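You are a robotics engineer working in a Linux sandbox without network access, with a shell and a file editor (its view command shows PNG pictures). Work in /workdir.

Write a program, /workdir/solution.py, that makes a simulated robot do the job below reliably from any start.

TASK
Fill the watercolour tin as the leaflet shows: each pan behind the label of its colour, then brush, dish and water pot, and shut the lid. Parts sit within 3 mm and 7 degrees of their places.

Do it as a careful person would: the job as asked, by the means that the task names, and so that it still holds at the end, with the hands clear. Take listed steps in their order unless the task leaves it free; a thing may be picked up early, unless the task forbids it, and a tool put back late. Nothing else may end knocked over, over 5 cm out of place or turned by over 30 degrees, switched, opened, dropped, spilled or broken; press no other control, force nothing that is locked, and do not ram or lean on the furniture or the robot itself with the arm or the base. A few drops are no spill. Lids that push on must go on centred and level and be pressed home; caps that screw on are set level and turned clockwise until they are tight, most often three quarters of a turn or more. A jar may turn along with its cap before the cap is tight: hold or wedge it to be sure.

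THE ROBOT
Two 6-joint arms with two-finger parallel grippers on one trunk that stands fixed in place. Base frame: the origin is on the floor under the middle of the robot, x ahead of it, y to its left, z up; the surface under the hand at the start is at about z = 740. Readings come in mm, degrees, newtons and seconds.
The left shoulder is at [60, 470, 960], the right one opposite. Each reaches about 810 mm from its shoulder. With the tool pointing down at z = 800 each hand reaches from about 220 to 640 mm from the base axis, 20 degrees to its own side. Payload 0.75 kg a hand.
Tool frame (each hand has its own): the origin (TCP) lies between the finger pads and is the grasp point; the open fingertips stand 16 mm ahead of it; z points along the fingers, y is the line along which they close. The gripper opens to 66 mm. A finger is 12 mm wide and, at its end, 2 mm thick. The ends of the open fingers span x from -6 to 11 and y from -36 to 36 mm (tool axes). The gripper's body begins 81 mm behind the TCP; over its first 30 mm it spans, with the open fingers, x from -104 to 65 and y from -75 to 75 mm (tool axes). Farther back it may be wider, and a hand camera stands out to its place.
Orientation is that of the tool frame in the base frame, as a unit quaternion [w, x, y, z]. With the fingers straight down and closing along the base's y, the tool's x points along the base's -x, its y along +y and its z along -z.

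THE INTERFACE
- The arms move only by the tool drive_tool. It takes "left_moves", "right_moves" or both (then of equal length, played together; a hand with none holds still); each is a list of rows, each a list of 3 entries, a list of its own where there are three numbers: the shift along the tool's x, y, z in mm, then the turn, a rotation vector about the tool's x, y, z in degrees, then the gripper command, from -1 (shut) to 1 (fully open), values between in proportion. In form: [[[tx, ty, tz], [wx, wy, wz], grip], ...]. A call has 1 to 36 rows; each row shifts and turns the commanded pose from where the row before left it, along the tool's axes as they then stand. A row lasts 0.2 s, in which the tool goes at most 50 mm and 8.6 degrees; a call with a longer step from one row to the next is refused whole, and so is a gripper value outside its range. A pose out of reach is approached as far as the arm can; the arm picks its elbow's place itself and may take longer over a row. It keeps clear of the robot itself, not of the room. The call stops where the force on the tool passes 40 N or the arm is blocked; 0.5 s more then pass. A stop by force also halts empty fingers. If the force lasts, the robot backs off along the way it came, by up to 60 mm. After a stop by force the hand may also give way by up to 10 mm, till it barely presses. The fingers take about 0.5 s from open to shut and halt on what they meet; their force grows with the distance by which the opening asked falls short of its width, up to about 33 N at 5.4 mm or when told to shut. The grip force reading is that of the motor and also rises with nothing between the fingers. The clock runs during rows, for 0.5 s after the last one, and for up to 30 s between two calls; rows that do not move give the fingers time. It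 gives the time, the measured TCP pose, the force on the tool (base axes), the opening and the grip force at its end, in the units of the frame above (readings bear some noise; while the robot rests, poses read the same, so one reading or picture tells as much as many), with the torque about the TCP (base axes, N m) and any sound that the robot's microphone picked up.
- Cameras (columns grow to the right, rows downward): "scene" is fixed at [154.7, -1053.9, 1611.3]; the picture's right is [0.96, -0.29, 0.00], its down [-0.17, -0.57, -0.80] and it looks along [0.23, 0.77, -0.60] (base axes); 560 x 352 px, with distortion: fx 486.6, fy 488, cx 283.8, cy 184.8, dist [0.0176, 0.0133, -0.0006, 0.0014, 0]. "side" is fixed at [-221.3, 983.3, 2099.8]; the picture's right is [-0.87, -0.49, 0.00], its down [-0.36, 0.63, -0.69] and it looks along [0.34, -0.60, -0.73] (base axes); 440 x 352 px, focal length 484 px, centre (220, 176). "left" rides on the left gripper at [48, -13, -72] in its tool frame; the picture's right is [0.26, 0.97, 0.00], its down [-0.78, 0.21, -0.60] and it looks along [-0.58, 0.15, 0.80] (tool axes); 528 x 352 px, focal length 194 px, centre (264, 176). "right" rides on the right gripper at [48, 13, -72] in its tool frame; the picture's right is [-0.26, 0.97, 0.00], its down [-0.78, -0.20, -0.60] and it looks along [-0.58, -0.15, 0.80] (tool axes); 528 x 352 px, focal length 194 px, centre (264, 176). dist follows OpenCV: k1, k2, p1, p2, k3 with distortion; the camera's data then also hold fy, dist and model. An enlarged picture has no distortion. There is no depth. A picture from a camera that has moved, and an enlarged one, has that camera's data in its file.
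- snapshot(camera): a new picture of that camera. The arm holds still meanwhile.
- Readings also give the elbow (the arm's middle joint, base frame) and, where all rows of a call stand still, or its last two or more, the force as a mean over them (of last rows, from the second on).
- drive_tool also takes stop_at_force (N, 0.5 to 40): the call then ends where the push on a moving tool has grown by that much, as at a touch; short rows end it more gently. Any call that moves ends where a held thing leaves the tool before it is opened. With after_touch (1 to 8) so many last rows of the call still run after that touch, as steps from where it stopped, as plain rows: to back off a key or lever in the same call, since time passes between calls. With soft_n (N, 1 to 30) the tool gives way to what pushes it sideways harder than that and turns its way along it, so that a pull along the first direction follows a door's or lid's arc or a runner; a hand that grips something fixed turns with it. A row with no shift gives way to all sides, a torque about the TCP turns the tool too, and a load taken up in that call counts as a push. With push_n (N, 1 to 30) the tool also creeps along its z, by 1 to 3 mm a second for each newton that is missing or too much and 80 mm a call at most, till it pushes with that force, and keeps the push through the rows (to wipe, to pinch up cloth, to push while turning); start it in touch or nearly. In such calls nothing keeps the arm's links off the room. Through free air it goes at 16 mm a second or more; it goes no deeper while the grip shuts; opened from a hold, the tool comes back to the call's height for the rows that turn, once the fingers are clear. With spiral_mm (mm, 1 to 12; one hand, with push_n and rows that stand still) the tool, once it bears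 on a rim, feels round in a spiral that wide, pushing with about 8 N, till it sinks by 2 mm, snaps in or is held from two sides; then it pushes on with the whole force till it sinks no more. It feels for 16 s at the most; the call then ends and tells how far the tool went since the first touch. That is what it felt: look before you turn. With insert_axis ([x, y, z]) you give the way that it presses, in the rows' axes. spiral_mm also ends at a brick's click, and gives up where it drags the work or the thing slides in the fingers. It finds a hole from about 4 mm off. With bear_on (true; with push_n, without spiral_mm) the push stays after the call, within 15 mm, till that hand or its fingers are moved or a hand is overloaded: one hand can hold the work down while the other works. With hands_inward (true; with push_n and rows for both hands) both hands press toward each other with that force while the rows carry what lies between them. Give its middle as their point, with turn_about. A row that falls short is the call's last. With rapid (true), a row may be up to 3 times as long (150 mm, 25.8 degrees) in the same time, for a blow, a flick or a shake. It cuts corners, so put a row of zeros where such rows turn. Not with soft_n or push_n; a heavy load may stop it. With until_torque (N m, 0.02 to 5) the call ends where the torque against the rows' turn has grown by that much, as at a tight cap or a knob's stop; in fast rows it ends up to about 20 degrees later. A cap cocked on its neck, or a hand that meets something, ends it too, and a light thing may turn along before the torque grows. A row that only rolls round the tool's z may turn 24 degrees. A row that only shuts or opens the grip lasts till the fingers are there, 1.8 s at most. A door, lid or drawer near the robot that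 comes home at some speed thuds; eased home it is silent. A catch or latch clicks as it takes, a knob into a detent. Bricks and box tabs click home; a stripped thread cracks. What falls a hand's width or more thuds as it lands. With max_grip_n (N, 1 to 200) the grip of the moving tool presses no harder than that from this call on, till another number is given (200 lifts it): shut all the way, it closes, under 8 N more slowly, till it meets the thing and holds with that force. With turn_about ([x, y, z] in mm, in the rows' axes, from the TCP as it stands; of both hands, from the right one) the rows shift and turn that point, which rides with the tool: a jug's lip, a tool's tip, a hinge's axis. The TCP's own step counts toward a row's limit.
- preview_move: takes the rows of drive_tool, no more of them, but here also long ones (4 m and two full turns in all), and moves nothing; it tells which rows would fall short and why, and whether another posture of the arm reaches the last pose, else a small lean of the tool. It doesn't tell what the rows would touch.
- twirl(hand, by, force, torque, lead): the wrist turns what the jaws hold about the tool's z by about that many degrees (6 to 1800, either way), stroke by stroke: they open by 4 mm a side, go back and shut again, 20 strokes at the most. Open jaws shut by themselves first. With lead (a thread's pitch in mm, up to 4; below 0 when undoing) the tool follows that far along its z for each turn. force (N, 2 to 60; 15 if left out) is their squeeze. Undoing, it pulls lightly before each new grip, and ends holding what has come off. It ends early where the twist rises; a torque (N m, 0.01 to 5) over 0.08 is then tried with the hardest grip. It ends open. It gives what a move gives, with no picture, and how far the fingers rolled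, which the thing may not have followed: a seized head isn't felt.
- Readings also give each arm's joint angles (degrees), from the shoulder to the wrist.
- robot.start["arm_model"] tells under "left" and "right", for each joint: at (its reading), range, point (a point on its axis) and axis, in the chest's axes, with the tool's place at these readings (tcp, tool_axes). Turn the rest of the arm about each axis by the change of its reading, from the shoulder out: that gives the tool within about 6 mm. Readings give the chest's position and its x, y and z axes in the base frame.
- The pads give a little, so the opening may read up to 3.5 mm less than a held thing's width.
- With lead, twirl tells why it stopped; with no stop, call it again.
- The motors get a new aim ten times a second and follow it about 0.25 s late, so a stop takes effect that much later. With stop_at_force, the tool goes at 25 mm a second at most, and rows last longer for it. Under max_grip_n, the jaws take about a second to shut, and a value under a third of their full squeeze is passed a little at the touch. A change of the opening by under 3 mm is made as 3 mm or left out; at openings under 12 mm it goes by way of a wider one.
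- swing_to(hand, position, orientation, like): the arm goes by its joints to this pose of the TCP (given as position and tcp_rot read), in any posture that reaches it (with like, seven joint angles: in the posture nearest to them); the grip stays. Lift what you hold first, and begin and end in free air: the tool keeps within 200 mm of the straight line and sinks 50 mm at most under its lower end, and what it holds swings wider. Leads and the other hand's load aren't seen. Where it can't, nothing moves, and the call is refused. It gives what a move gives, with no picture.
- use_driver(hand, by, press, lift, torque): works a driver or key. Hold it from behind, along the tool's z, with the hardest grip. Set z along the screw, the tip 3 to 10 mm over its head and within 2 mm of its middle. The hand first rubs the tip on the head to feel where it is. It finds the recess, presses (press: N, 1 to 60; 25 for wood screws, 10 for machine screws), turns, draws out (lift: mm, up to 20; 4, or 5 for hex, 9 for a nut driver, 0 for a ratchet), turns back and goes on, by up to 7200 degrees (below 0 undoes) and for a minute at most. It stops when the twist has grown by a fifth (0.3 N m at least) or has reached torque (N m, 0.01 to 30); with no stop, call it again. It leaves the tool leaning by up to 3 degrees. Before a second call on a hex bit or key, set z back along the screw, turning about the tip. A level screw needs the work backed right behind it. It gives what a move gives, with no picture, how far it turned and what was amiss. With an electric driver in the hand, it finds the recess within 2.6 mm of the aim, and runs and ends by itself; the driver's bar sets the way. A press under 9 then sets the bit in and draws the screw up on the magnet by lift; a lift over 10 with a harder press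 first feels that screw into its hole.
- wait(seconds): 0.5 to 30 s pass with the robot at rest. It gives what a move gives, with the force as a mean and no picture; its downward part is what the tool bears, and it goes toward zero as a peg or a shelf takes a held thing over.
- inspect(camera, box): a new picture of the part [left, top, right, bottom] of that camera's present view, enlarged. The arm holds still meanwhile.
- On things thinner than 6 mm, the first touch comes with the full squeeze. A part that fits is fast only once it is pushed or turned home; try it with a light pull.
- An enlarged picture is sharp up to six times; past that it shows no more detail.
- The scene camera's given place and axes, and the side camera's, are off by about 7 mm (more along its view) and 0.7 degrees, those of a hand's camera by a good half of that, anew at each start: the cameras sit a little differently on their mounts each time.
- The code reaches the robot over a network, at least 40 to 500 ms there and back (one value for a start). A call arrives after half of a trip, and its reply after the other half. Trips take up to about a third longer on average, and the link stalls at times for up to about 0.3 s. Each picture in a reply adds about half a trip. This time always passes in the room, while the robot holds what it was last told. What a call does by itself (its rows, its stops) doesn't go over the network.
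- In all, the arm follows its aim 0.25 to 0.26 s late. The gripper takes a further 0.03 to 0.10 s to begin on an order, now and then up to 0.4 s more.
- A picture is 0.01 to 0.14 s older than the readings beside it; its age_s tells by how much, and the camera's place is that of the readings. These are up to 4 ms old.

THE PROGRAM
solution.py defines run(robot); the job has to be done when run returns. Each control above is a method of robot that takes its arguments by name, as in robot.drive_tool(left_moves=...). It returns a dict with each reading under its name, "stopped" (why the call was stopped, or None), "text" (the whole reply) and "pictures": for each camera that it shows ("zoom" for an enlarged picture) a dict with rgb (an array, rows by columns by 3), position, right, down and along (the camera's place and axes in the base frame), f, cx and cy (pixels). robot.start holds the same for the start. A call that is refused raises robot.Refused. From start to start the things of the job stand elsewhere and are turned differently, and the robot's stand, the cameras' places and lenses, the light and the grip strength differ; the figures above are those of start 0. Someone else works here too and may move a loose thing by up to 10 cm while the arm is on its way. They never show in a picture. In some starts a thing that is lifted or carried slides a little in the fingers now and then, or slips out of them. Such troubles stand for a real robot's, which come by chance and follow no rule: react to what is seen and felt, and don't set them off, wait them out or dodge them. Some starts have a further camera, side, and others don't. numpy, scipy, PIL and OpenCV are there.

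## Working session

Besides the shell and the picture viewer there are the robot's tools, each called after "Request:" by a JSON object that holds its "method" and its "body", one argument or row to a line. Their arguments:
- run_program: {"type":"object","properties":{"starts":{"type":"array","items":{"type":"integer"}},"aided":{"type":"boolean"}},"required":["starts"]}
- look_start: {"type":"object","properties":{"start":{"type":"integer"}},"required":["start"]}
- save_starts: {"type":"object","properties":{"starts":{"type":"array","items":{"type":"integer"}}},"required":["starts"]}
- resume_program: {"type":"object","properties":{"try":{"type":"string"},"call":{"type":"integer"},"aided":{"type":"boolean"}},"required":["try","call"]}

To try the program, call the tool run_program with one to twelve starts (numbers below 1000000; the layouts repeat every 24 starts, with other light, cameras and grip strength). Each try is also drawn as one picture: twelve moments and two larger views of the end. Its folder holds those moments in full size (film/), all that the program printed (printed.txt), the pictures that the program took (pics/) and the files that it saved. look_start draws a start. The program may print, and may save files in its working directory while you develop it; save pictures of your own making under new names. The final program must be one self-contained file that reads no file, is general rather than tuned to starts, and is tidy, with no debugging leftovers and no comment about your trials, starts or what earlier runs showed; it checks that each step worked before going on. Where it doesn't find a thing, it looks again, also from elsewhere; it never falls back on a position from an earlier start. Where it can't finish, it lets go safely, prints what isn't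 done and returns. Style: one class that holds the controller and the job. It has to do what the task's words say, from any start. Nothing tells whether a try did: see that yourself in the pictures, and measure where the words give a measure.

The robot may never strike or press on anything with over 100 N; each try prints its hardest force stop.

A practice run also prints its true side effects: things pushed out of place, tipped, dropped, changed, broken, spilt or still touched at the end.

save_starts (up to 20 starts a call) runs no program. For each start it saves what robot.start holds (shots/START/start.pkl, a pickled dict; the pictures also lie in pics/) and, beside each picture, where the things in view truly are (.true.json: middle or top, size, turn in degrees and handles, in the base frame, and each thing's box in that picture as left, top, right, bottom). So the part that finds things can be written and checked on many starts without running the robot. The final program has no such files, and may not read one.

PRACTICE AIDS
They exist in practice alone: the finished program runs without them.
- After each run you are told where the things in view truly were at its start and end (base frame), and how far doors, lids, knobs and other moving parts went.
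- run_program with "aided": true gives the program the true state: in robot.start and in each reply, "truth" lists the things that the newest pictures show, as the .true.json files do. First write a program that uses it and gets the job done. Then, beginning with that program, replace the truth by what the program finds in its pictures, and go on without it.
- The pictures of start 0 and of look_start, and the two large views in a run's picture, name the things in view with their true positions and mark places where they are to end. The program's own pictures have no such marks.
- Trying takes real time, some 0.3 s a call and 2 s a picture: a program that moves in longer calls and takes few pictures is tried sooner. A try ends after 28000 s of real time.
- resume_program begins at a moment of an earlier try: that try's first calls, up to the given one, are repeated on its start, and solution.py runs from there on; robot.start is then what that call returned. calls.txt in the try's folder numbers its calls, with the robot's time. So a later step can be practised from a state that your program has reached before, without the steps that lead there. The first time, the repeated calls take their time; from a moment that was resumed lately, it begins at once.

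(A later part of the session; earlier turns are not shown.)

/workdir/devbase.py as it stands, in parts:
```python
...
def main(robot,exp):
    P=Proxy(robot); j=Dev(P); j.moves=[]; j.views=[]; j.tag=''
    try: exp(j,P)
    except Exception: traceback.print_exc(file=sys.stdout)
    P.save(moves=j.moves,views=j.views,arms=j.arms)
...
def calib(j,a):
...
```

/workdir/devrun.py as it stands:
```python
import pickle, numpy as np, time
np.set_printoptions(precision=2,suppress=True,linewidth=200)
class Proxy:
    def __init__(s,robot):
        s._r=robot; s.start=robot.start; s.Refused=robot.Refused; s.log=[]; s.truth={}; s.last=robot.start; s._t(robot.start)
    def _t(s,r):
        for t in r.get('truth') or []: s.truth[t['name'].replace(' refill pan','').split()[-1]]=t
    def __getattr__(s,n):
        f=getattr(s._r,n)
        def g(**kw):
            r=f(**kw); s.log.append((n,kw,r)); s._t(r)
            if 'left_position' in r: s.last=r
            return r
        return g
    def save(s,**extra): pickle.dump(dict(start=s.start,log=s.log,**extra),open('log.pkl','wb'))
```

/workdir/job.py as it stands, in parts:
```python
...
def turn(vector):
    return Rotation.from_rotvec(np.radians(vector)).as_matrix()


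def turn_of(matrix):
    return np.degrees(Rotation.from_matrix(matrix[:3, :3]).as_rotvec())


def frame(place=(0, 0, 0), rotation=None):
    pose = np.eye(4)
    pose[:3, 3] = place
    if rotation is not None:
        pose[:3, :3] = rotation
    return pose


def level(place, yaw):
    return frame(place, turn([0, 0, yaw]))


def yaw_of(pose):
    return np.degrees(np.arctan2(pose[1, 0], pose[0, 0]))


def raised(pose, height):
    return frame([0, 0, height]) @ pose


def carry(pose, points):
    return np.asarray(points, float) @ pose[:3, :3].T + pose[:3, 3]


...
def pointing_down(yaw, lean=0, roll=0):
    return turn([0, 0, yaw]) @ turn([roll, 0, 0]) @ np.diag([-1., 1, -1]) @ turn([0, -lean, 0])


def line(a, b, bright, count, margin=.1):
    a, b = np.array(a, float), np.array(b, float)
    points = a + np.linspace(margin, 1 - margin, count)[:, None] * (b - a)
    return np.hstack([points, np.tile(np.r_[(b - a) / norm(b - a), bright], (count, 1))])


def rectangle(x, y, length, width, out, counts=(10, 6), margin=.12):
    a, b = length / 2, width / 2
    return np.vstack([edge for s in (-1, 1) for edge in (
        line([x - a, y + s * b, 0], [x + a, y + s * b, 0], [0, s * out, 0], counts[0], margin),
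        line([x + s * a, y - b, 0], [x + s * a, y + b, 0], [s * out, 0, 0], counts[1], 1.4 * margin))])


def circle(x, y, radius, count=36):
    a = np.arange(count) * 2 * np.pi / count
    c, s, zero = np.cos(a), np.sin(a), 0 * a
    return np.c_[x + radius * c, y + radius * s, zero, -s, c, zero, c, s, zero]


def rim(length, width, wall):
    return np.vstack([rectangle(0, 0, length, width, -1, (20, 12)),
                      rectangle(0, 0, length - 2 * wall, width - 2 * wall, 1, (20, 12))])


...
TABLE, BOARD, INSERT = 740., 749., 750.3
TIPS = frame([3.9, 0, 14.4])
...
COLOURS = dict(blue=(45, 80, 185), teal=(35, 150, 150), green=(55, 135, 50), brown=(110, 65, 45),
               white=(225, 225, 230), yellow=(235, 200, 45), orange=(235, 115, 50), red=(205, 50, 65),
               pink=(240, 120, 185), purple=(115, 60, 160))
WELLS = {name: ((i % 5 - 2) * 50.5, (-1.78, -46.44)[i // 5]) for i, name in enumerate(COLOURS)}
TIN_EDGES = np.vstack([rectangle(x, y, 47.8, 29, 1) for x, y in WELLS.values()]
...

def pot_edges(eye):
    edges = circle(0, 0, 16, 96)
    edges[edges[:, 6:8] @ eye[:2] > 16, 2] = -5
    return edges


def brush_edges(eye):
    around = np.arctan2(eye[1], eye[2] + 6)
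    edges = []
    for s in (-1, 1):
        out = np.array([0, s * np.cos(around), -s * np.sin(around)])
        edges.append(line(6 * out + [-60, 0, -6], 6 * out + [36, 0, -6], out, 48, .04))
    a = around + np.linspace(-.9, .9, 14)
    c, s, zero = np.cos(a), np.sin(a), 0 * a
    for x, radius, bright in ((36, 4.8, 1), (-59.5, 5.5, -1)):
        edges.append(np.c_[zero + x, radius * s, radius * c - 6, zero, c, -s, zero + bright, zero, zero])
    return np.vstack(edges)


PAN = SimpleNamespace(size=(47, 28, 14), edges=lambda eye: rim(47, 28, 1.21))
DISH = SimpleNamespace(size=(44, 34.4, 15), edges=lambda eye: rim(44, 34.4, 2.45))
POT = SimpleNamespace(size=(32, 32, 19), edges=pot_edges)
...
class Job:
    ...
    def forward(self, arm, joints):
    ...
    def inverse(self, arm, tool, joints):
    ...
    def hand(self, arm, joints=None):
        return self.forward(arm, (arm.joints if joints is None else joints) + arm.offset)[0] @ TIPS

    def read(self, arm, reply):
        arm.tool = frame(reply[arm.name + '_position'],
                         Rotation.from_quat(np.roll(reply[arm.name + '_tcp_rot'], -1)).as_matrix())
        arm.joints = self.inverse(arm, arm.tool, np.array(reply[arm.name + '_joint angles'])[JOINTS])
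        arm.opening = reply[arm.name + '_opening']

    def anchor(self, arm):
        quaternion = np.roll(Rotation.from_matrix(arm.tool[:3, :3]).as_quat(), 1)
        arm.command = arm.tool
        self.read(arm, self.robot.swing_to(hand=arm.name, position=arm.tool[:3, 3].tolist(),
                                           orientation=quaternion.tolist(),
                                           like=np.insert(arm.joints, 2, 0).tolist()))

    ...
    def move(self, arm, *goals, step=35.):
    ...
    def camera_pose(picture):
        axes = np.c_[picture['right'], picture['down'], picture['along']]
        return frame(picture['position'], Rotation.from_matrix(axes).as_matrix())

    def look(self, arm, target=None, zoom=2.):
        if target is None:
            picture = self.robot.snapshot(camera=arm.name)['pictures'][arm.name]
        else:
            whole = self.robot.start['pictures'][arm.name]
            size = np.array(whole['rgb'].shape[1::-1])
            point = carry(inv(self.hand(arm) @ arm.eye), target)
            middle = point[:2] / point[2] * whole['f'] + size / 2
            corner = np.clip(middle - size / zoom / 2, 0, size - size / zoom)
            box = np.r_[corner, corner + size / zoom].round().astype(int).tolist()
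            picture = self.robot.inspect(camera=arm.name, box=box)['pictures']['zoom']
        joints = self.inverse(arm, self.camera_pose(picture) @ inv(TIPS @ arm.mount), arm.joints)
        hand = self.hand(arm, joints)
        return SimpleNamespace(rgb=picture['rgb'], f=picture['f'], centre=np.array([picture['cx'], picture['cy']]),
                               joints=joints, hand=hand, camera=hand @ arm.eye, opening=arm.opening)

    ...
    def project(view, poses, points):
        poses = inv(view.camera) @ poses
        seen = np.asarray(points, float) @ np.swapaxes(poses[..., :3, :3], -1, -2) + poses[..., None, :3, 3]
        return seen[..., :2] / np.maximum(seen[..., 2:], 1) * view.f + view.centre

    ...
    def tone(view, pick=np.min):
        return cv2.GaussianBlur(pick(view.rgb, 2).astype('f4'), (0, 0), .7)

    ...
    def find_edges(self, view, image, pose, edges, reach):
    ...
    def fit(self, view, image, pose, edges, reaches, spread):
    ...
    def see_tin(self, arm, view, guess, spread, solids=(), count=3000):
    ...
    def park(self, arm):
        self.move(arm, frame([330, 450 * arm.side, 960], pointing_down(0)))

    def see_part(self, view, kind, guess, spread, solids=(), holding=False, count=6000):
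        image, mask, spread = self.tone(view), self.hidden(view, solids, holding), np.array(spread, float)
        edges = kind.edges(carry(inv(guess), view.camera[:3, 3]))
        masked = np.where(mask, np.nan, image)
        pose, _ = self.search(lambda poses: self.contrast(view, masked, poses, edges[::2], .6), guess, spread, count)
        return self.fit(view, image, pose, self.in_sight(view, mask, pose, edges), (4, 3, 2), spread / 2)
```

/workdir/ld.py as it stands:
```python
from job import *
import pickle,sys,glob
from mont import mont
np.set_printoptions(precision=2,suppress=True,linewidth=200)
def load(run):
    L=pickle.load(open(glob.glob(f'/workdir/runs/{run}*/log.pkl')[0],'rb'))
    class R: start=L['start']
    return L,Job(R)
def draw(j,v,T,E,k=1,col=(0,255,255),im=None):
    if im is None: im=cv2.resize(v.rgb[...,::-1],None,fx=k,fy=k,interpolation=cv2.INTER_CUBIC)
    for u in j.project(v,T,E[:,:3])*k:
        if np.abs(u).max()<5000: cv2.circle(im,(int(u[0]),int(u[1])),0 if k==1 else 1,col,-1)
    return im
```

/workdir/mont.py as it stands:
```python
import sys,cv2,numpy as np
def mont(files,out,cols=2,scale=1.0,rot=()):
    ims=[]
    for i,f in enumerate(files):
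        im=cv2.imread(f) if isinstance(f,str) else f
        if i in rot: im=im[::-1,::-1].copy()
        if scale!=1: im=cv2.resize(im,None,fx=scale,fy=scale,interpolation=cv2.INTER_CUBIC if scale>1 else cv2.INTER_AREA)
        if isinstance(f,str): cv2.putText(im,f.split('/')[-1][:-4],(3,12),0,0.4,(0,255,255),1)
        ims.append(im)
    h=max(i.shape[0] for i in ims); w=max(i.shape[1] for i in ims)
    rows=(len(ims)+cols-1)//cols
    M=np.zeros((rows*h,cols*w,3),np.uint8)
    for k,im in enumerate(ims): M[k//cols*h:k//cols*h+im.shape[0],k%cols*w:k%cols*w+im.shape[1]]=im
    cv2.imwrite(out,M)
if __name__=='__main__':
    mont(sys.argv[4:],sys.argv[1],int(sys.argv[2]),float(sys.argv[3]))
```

View /workdir/pics/m.png

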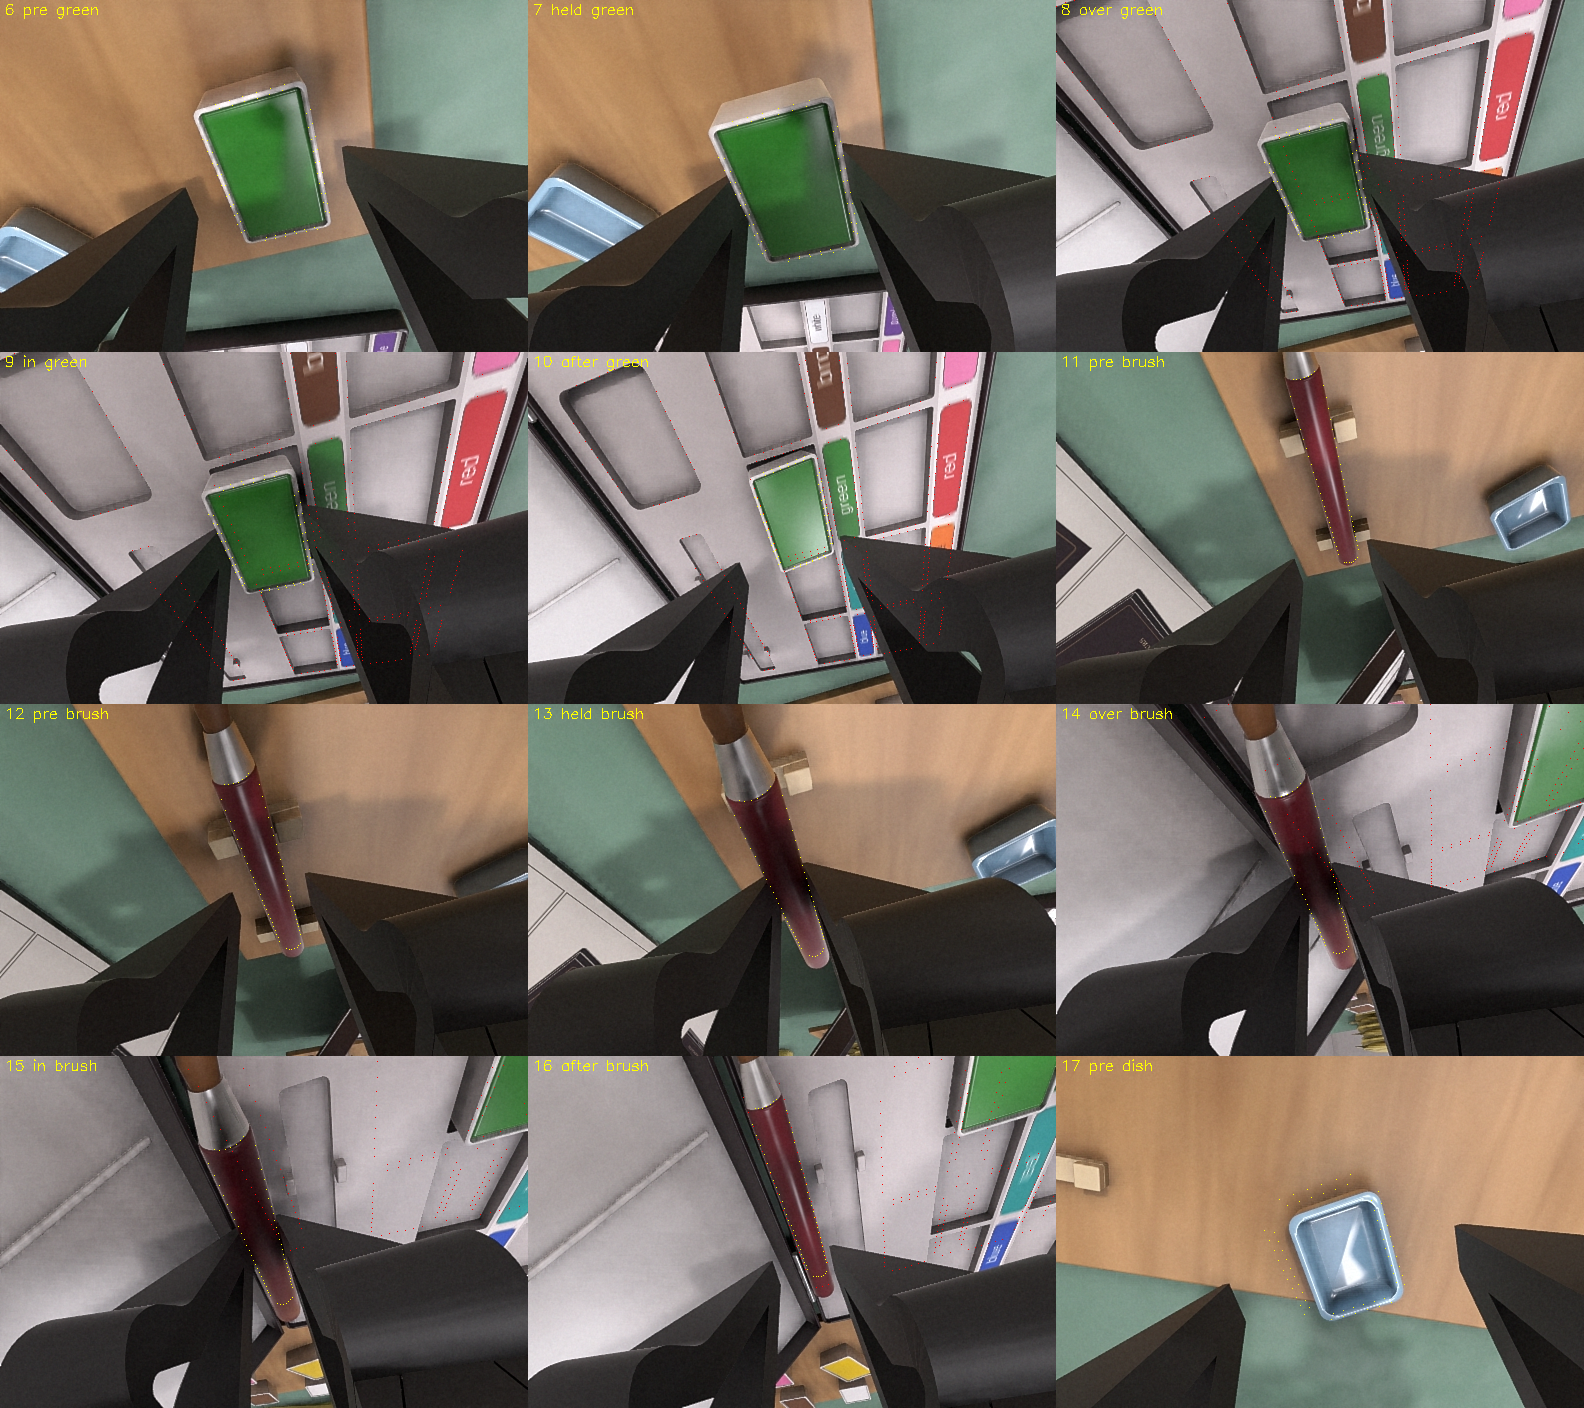

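```bash
cd /workdir; cat > scale.py <<'E'
from ld import *
for run,arm in(('011','left'),('011','right'),('012','left'),('015','right')):
    L,j=load(run); obs=[]
    a=[x for x in j.arms if x.name==arm][0]
    for v in L['views']:
        if v.arm!=arm: continue
        if v.tag=='tin':
            if not obs: T=j.see_tin(a,v,level([450,-30,INSERT],-92),[2,2,14,70,45,4],count=40000)[0]
            else: T=j.see_tin(a,v,T,[2,2,3,10,10,6])[0]
        elif hasattr(v,'tin') and (run=='012' and 'teal' in v.tag or 'green' in v.tag): T=v.tin
        else: continue
        obs.append((v.joints,inv(v.hand)@v.camera,inv(v.camera)@T))
    def f(x):
        tin=level([x[6],x[7],750.3+x[9]],x[8]); out=[x[:6]/3.5,[x[9]/3],x[11:14]/.4,x[14:17]/1]
        for q,eye,S in obs:
            S=S.copy(); S[:3,3]*=1+x[10]/100; H=j.forward(a,q+x[:6])[0]@TIPS
            e=inv(tin)@H@frame(x[14:17],turn(x[11:14]))@eye@S; out+=[e[:3,3]/.4,turn_of(e)/.15,(H-j.forward(a,q)[0]@TIPS)[:3,3]/15]
        return np.concatenate(out)
    r=least_squares(f,np.r_[np.zeros(6),T[:2,3],yaw_of(T),np.zeros(8)]); sd=np.sqrt(np.diag(inv(r.jac.T@r.jac)))
    print(run,arm,len(obs),'scale',r.x[10].round(2),sd[10].round(2),'z',r.x[9].round(1),r.x[:6],r.x[11:],'rms',r.fun[13:].reshape(-1,9).std(0)[:6]*([.4]*3+[.15]*3))
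E
python scale.py
cat > brush.py <<'E'
from ld import *
def model(x,eye):
    r0,r1,xf,rf=x; around=np.arctan2(eye[1],eye[2]+6); E=[]
    for s in(-1,1):
        out=np.array([0,s*np.cos(around),-s*np.sin(around)]); E.append(line(r0*out+[-60,0,-6],r1*out+[xf,0,-6],out,48,.04))
    a=around+np.linspace(-.8,.8,14); c,s,z=np.cos(a),np.sin(a),0*a
    for X,R,b in((xf,rf,1),(-59.5,r0-.4,-1)): E.append(np.c_[z+X,R*s,R*c-6,z,c,-s,z+b,z,z])
    return np.vstack(E)
L,j=load('015'); V=[(L['views'][i],0) for i in(11,12)]; T=[L['views'][12].fit.copy()]; T[0]=raised(T[0],765.2-T[0][2,3])
L2,_=load('011'); V+=[(L2['views'][15],1)]; T+=[level([515,-281,767.5],-95)]
x=np.array([6,5.2,36,4.6])
for k in(0,1):
    v=[v for v,g in V if g==k][-1]; K=SimpleNamespace(edges=lambda e:model(x,e)); T[k]=j.see_part(v,K,T[k],[.01,.01,2,8,8,.01])[0]
for R in(5,4,3,2):
    eyes=[carry(inv(T[g]),v.camera[:3,3]) for v,g in V]
    ms=[j.find_edges(v,j.tone(v),T[g],model(x,e),R) for (v,g),e in zip(V,eyes)]
    def f(z): return np.concatenate([((j.project(v,T[g]@level([*z[4+4*g:6+4*g],z[7+4*g]],z[6+4*g]),model(z[:4],e)[:,:3])-m[0])*m[1]).sum(1)[m[2]] for (v,g),e,m in zip(V,eyes,ms)]+[[z[7]*3,z[11],(z[3]-z[1]+.6)*10]])
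    r=least_squares(f,np.r_[x,np.zeros(8)],loss='cauchy',f_scale=.5); z=r.x; x=z[:4]; T=[T[g]@level([*z[4+4*g:6+4*g],z[7+4*g]],z[6+4*g]) for g in(0,1)]; print(x,np.median(abs(r.fun)),T[0][:3,3],T[1][:3,3])
mont([draw(j,v,T[g],model(x,e),2)[:560,250:800] if g==0 else draw(j,v,T[g],model(x,e),2)[200:,200:750] for (v,g),e in zip(V,eyes)],'pics/m.png',3)
E
python brush.py
```

```text
011 left 5 scale 1.12 0.34 z 0.9 [-0.83  0.43 -1.3   2.78  2.88 -5.1 ] [-0.04  0.24  0.07 -0.58 -0.36 -0.01] rms [0.11 0.22 0.18 0.16 0.11 0.07]
011 right 5 scale 0.94 0.32 z 0.8 [ 1.17  0.29 -0.34 -3.71  0.01  0.96] [ 0.32 -0.18  0.02  0.8  -0.42 -0.03] rms [0.2  0.15 0.21 0.07 0.12 0.04]
012 left 7 scale 1.2 0.28 z 0.1 [-0.79  0.51 -1.37  2.62  2.79 -4.92] [-0.04  0.32  0.07 -0.24 -0.41  0.3 ] rms [0.13 0.39 0.23 0.16 0.1  0.03]
015 right 7 scale 1.12 0.21 z -2.6 [ 0.85  0.39  0.15 -2.72  0.89 -2.01] [-0.02  0.14 -0.03 -0.32  0.6   0.57] rms [0.27 0.31 0.18 0.14 0.08 0.07]
[ 5.2   5.9  38.13  5.32] 0.23644394581522155 [ 562.4  -312.19  760.55] [ 515.85 -279.12  758.99]
[ 5.1   5.95 38.58  5.37] 0.24565490166984405 [ 562.39 -311.74  760.52] [ 516.04 -278.47  758.34]
[ 5.1   5.94 38.64  5.36] 0.2432177072067967 [ 562.39 -311.67  760.51] [ 516.12 -278.3   758.09]
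[ 5.1   5.94 38.67  5.36] 0.23818405011487329 [ 562.39 -311.62  760.48] [ 516.17 -278.19  757.9 ]
```

View /workdir/pics/m.png

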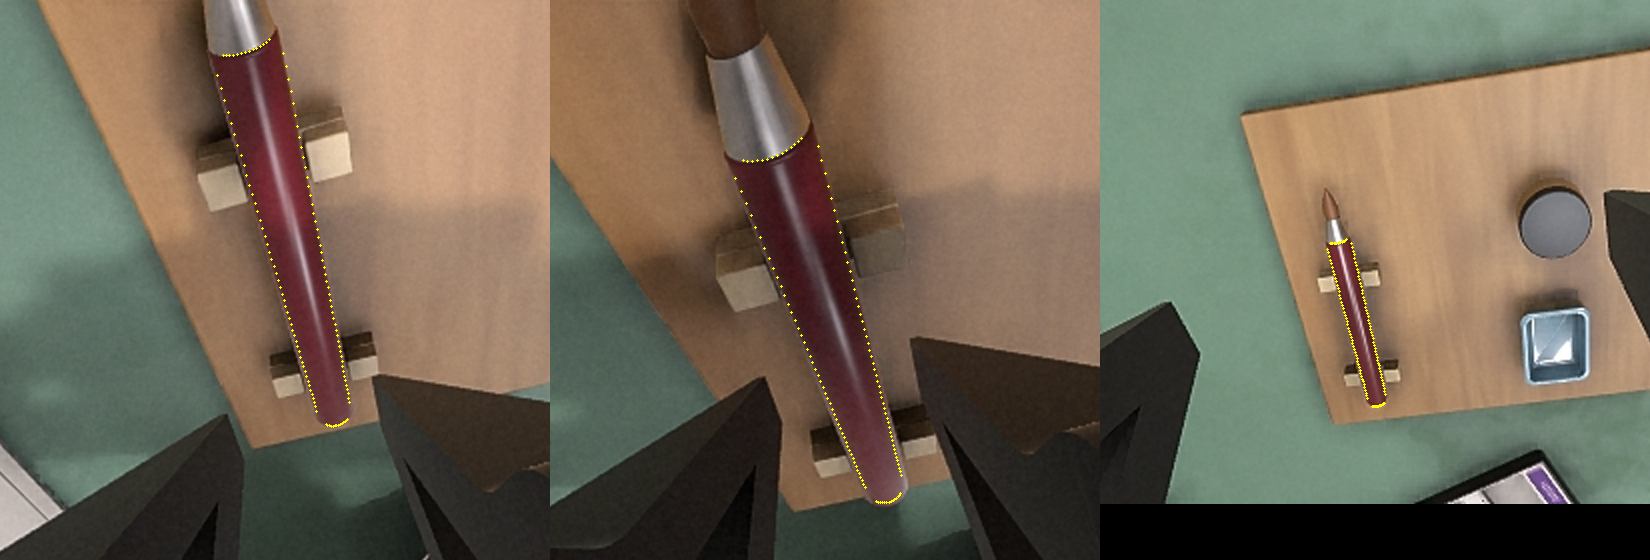

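```bash
cd /workdir; sed -i 's/\[\[z\[7\]\*3,z\[11\],/[[(T[0][2,3]+z[7]-765.2)*300,(T[1][2,3]+z[11]-766)*.3,/; s/for R in(5,4,3,2):/T[0]=raised(T[0],765.2-T[0][2,3])\nfor R in(8,5,4,3,2):/' brush.py; sed -i "s/loss='cauchy',f_scale=.5/loss='soft_l1',f_scale=.5/" brush.py; python brush.py
python - <<'E'
from ld import *
L,j=load('011'); v=L['views'][6]; C=[];Tr=[]
for n in 'white brown blue red yellow pink orange'.split():
    t=v.truth[n]; T,h,s=j.see_part(v,PAN,level(t['centre'][:2]+[765],t['yaw']),[.3,.3,3,7,7,4],count=20000); print(n,h,s,T[:3,3])
    if n!='white': C.append(T[:3,3]); Tr.append(t['centre'])
C=np.array(C);Tr=np.array(Tr); print('ratio',C[:,:2].std(0).sum()/Tr[:,:2].std(0).sum(),v.camera[:3,3])
E
```

```text
[ 5.02  5.58 34.27  4.33] 0.5621708752735756 [ 562.35 -317.8   765.2 ] [ 512.85 -286.56  769.5 ]
[ 4.94  5.6  34.73  4.17] 0.45573553865129507 [ 562.34 -317.26  765.2 ] [ 513.24 -285.48  768.13]
[ 4.87  5.62 34.89  4.12] 0.4468113493842438 [ 562.32 -317.08  765.2 ] [ 513.34 -285.2   767.83]
[ 4.86  5.61 34.82  4.11] 0.4368843156800797 [ 562.33 -317.14  765.2 ] [ 513.27 -285.35  768.05]
[ 4.87  5.6  34.85  4.1 ] 0.43160225754330395 [ 562.32 -317.11  765.2 ] [ 513.31 -285.27  767.94]
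white 77 0.6754385964912281 [374.71 303.77 769.26]
brown 128 1.0 [435.76 300.33 767.92]
blue 125 0.9765625 [514.6  303.11 767.49]
red 127 0.9921875 [308.9  224.   768.64]
yellow 121 0.9453125 [369.56 219.98 767.39]
pink 122 0.953125 [431.5  216.71 767.55]
orange 64 0.5 [492.2  213.36 767.9 ]
ratio 0.9933891172872085 [ 437.55  316.96 1050.21]
```

```bash
cd /workdir; python - <<'E'
from ld import *
L,j=load('015'); a=L['arms'][1]
for v in L['views'][:17]:
    n,kw,r=L['log'][v.call-1]; p=list(r['pictures'].values())[0]; r0=[x[2] for x in L['log'][:v.call] if 'right_position' in x[2]][-1]; r1=[x[2] for x in L['log'][v.call:] if 'right_position' in x[2]][0]
    D=inv(j.forward(a,v.read)[0])@j.forward(a,v.joints)[0]
    print(v.tag,'tool',D[:3,3],turn_of(D),'world',(j.forward(a,v.joints)[0]-j.forward(a,v.read)[0])[:3,3],p['position'],p['along'],p['age_s'],r.get('clock'),r0['clock'])
print(L['log'][v.call-1][2]['text'])
for m in L['moves']: print(m[6],m[4],m[5].round(2).tolist())
E
```

```text
eye tool [0.08 0.21 0.18] [ 0.02 -0.01  0.04] world [-0.06  0.23 -0.16] [ 335.8  -31.4 1075.6] [ 0.65 -0.05 -0.76] 0.119 None 7.4
tin tool [0.06 0.34 0.09] [ 0.01 -0.02  0.04] world [-0.05  0.35 -0.05] [ 335.8  -31.3 1075.7] [ 0.65 -0.05 -0.76] 0.107 None 7.4
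tin tool [ 0.5  -1.51  0.01] [0.02 0.08 0.05] world [ 1.49 -0.56 -0.06] [ 378.2 -145.2  944.6] [ 0.17  0.61 -0.77] 0.132 None 13.4
tin tool [ 0.45 -1.07  0.45] [ 0.    0.08 -0.03] world [ 1.14 -0.41 -0.29] [ 340.6 -141.4  876. ] [ 0.41  0.81 -0.42] 0.108 None 16.1
tin tool [-0.26 -0.39 -0.19] [ 0.08  0.02 -0.01] world [ 0.46 -0.13  0.18] [ 359.3 -124.6  917.7] [ 0.53  0.3  -0.79] 0.131 None 19.5
pre green tool [ 0.52 -1.34  0.14] [0.   0.18 0.02] world [ 1.34 -0.49 -0.23] [ 369.7 -351.7  883.4] [ 0.17  0.73 -0.66] 0.12 None 23.3
pre green tool [ 0.57 -1.13  0.15] [ 0.04  0.1  -0.02] world [ 1.13 -0.55 -0.26] [ 367.9 -352.2  847.9] [ 0.17  0.72 -0.67] 0.107 None 27.0
held green tool [ 0.32 -1.3  -0.12] [-0.09  0.05 -0.06] world [ 1.3  -0.35  0.06] [ 366.3 -352.   867.6] [ 0.17  0.73 -0.66] 0.113 None 34.1
over green tool [ 0.13 -1.21  0.26] [0.03 0.18 0.  ] world [ 1.19 -0.23 -0.29] [ 395.7 -116.8  849. ] [ 0.24  0.71 -0.67] 0.121 None 40.7
in green tool [ 0.17 -1.1   0.13] [-0.    0.03  0.03] world [ 1.07 -0.3  -0.16] [ 395.3 -116.1  836.9] [ 0.26  0.7  -0.67] 0.126 None 47.2
after green tool [ 0.2  -1.05 -0.1 ] [ 0.02  0.04 -0.13] world [ 1.01 -0.37  0.06] [ 394.3 -116.1  874.6] [ 0.26  0.7  -0.67] 0.1 None 51.4
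pre brush tool [ 0.37 -1.2  -0.06] [-0.02  0.11 -0.08] world [ 1.21 -0.33 -0.11] [ 562.9 -391.3  870.7] [ 0.13  0.88 -0.45] 0.131 None 55.8
pre brush tool [ 0.32 -1.4   0.13] [0.04 0.01 0.01] world [ 1.4  -0.23 -0.27] [ 558.8 -389.6  830.2] [ 0.15  0.88 -0.45] 0.11 None 59.7
held brush tool [ 0.29 -1.21  0.12] [ 0.03  0.13 -0.01] world [ 1.21 -0.21 -0.24] [ 560.2 -386.3  843.5] [ 0.16  0.88 -0.45] 0.117 None 66.7
over brush tool [ 0.44 -1.03  0.26] [0.09 0.06 0.05] world [ 0.98 -0.36 -0.48] [454.6 -75.3 821.2] [ 0.25  0.88 -0.4 ] 0.123 None 73.9
in brush tool [ 0.47 -1.32 -0.05] [ 0.03  0.11 -0.06] world [ 1.35 -0.34 -0.18] [462.7 -37.4 825.3] [ 0.07  0.86 -0.51] 0.106 None 80.8
after brush tool [ 0.97 -1.05  0.83] [-0.07  0.11 -0.03] world [ 1.06 -0.48 -1.17] [460.  -41.7 857.4] [ 0.08  0.86 -0.51] 0.128 None 85.0
1.50 times; it has an f, cx and cy of its own
15 [-0.22 -1.38 -0.27] [[0.1, 1.0, 0.85, 0.12, 0.23, 0.17], [-0.15, -0.3, -0.13, -0.14, -0.2, -0.2]]
17 [-0.51 -0.32 -0.43] [[0.1, 1.0, 0.85, 0.12, 0.09, -0.01], [-0.16, -0.33, -0.03, -0.06, -0.2, -0.2]]
22 [0.78 0.24 0.59] [[0.1, 1.0, 0.85, 0.12, 0.05, -0.08], [-0.18, -0.34, -0.03, -0.04, -0.2, -0.2]]
24 [-0.1   0.01  0.36] [[0.1, 1.0, 0.81, 0.09, 0.12, -0.08], [-0.17, -0.34, -0.03, -0.04, -0.2, -0.29]]
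25 [1.39 0.55 5.91] [[0.1, 1.0, 0.81, 0.09, 0.12, -0.08], [-0.17, -0.34, -0.03, -0.04, -0.2, -0.29]]
32 [-1.12 -0.33 -0.71] [[0.1, 1.0, 0.81, 0.09, 0.12, -0.0], [-0.14, -0.35, 0.02, -0.14, -0.2, -0.29]]
34 [1.82 1.   2.19] [[0.1, 1.0, 0.74, 0.09, 0.11, -0.09], [-0.11, -0.39, 0.02, -0.15, -0.2, -0.29]]
39 [-0.11  0.22  0.34] [[0.11, 1.0, 0.75, 0.09, 0.1, -0.07], [-0.11, -0.4, 0.02, -0.14, -0.2, -0.29]]
41 [ 1.95 -0.04 11.62] [[0.11, 1.0, 0.93, 0.21, 0.1, -0.07], [-0.16, -0.58, 0.02, -0.14, -0.38, -0.47]]
42 [ 2.66  2.44 18.  ] [[0.11, 1.0, 0.93, 0.21, 0.1, -0.07], [-0.16, -0.58, 0.02, -0.14, -0.38, -0.47]]
49 [-4.48 -3.99 -1.4 ] [[0.11, 1.0, 0.93, 0.28, -0.08, -0.04], [-0.25, -0.76, 0.2, -0.14, -0.38, -0.47]]
51 [-4.15 -2.19 -2.78] [[0.11, 1.0, 1.11, 0.27, -0.26, -0.04], [-0.25, -0.83, 0.2, -0.14, -0.38, -0.41]]
56 [-1.29 -2.47  4.5 ] [[0.07, 1.0, 1.29, 0.3, -0.44, 0.05], [-0.25, -1.01, 0.2, -0.14, -0.38, -0.41]]
```

```bash
cd /workdir; python - <<'E'
s=open('job.py').read()
a=s.index("        joints = self.inverse(arm, self.camera_pose(picture)"); b=s.index("        return SimpleNamespace(rgb=")
s=s[:a]+"        hand = self.hand(arm)\n"+s[b:]
s=s.replace("joints=joints, hand=hand","joints=arm.joints, hand=hand")
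a=s.index("WELLS = {"); b=s.index("def pot_edges")
s=s[:a]+'''WELLS = {name: ((i % 5 - 2) * 50.9, (-1.8, -46.8)[i // 5]) for i, name in enumerate(COLOURS)}
SLOTS = dict(WELLS, brush=(-60.1, 51.8), dish=(42.1, 51.8), pot=(99.2, 51.8))
TIN_EDGES = np.vstack([rectangle(x, y, 48.2, 29.2, 1) for x, y in WELLS.values()]
                      + [rectangle(x, y - 22.57, 45.7, 10.87, 1, (10, 2), .2)
                         for name, (x, y) in WELLS.items() if name != 'white']
                      + [rectangle(*SLOTS['brush'], 122.6, 12.9, 1, (20, 3), .15),
                         rectangle(*SLOTS['dish'], 45.2, 35.3, 1, margin=.2), circle(*SLOTS['pot'], 16.5)])
TIN_PAINT = np.array(
    [[x + dx, y - 22.57 + dy, 0, *COLOURS[name]] for name, (x, y) in WELLS.items()
     for dx in (-19, -14, 14, 19) for dy in (-3, 3)]
    + [[x + dx, y + dy, 0, 200, 200, 200] for x, y in WELLS.values()
       for dx, dy in ((-14, -15.5), (14, -15.5), (25.4, -22.5), (25.4, 0))]
    + [[x, y, 0, 200, 200, 200] for x in range(-120, 121, 20) for y in (20, 30, 72)], float)


'''+s[b:]
s=s.replace("rim(47, 28, 1.21)","rim(47.35, 28.2, 1.22)").replace("rim(44, 34.4, 2.45)","rim(44.3, 34.5, 2.45)")
s=s.replace("line(6 * out + [-60, 0, -6], 6 * out + [36, 0, -6], out, 48, .04)","line(5.2 * out + [-60, 0, -6], 5.7 * out + [36, 0, -6], out, 48, .04)").replace("((36, 4.8, 1), (-59.5, 5.5, -1))","((35.7, 4.6, 1), (-59.5, 4.8, -1))")
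open('job.py','w').write(s)
E
cat > solution.py <<'E'
import sys; sys.path.insert(0,'/workdir')
from devbase import *
def run(robot): main(robot,exp)
def exp(j,P):
    for a in j.arms: j.anchor(a)
    j.park(j.arms[1]); a=j.arms[0]; calib(j,a); j.filled=[]
    def fork(th,x=-112,r=105,dy=0,lean=48):
        t=np.radians(th); return a.tin@frame([x,79-r*np.cos(t)+dy,3.7+r*np.sin(t)],pointing_down(8,lean,max(0,70-th)))
    def lid():
        t=P.truth['lid']; print(t['now'],P.truth['tin']['centre'],P.last['left_contact_force'],[l for l in P.last['text'].split('\n') if 'sound' in l or 'hear' in l],end=' | ')
    j.move(a,raised(j.hand(a),60),raised(fork(135,-150),40),fork(135,-140)); P.snapshot(camera='scene')
    j.move(a,fork(135),step=10); j.tag='lid'; j.look(a); P.snapshot(camera='scene'); lid()
    last=135
    for th in (105,85,65,45):
        j.move(a,*[fork(t) for t in range(last-5,th-1,-5)]); last=th; lid(); j.move(a,fork(th,dy=8),step=4); P.wait(seconds=1); lid(); j.look(a); P.snapshot(camera='scene'); print()
    j.move(a,fork(th,-160,dy=8),step=8); P.wait(seconds=2); lid(); j.look(a)
E
```

```text
(no output)
```

Request:
{"method": "run_program", "body": {
  "starts": [3],
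  "aided": true
}}

```text
start 3: the program ran to its end; ended at 56 s after 40 calls; force stops 0; side effects: none; picture: runs/016_start3/film.png
truly, at the start (base frame, mm): watercolour tin middle [425.0, -3.0, 747.0], turned -100.0 degrees; teal refill pan middle [393.0, 298.0, 756.0], turned -87.0 degrees; red refill pan middle [398.0, 214.0, 756.0], turned -87.0 degrees; white refill pan middle [446.0, 299.0, 756.0], turned 98.0 degrees; yellow refill pan middle [460.0, 218.0, 756.0], turned -87.0 degrees; brown refill pan middle [517.0, 305.0, 756.0], turned -87.0 degrees; pink refill pan middle [522.0, 221.0, 756.0], turned -87.0 degrees; blue refill pan middle [579.0, 309.0, 756.0], turned -87.0 degrees; orange refill pan middle [580.0, 242.0, 756.0], turned 10.0 degrees; green refill pan middle [373.0, -216.0, 756.0], turned -93.0 degrees; purple refill pan middle [369.0, -300.0, 756.0], turned -93.0 degrees; travel brush middle [557.0, -262.0, 760.0], turned -2.0 degrees; small blue dish middle [471.0, -208.0, 756.0], turned 155.0 degrees; little water pot middle [457.0, -304.0, 758.0], turned -93.0 degrees; pan board middle [488.0, 261.0, 744.0], turned -87.0 degrees; watercolour tin lid middle [569.0, -30.0, 802.0], turned to 135.0 degrees (shut 0.0, open 135.0)
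truly, at the end (base frame, mm): watercolour tin middle [421.0, -7.0, 747.0], turned -101.0 degrees; teal refill pan middle [393.0, 298.0, 756.0], turned -87.0 degrees; red refill pan middle [398.0, 214.0, 756.0], turned -87.0 degrees; white refill pan middle [446.0, 299.0, 756.0], turned 98.0 degrees; yellow refill pan middle [460.0, 218.0, 756.0], turned -87.0 degrees; brown refill pan middle [517.0, 305.0, 756.0], turned -87.0 degrees; pink refill pan middle [522.0, 221.0, 756.0], turned -87.0 degrees; blue refill pan middle [579.0, 309.0, 756.0], turned -87.0 degrees; orange refill pan middle [580.0, 242.0, 756.0], turned 10.0 degrees; green refill pan middle [373.0, -216.0, 756.0], turned -93.0 degrees; purple refill pan middle [369.0, -300.0, 756.0], turned -93.0 degrees; travel brush middle [557.0, -262.0, 760.0], turned -2.0 degrees; small blue dish middle [471.0, -208.0, 756.0], turned 155.0 degrees; little water pot middle [457.0, -304.0, 758.0], turned -93.0 degrees; pan board middle [488.0, 261.0, 744.0], turned -87.0 degrees; watercolour tin lid middle [462.0, -15.0, 825.0], turned to 52.9 degrees (shut 0.0, open 135.0)
truly, parts that move: watercolour tin lid turns from 0 (shut) to 135 (open) degrees: 135 at the start, 52.9 to 135 on the way, 52.9 at the end
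left [ -0.2    0.29  -0.41   0.64  -2.09   1.11 433.79  -4.55 -99.68   0.02]
134.9 [423.0, -7.0, 747.0] [2.5, 0.4, -0.4] [] | 110.5 [422.0, -7.0, 747.0] [9.3, -2.6, -1.6] [] | 110.4 [422.0, -7.0, 747.0] [-1.4, 0.1, 0.1] [] | 
93.4 [422.0, -7.0, 747.0] [1.1, -0.5, -0.8] [] | 93.3 [422.0, -7.0, 747.0] [3.0, -0.8, 0.6] [] | 
71.4 [422.0, -7.0, 747.0] [2.7, -0.3, -1.6] [] | 71.3 [422.0, -7.0, 747.0] [-3.6, 1.4, -0.9] [] | 
53.0 [421.0, -7.0, 747.0] [3.8, -2.2, -0.1] [] | 52.9 [421.0, -7.0, 747.0] [0.3, -0.7, 0.3] [] | 
52.9 [421.0, -7.0, 747.0] [-1.5, 1.4, -0.7] [] |
```

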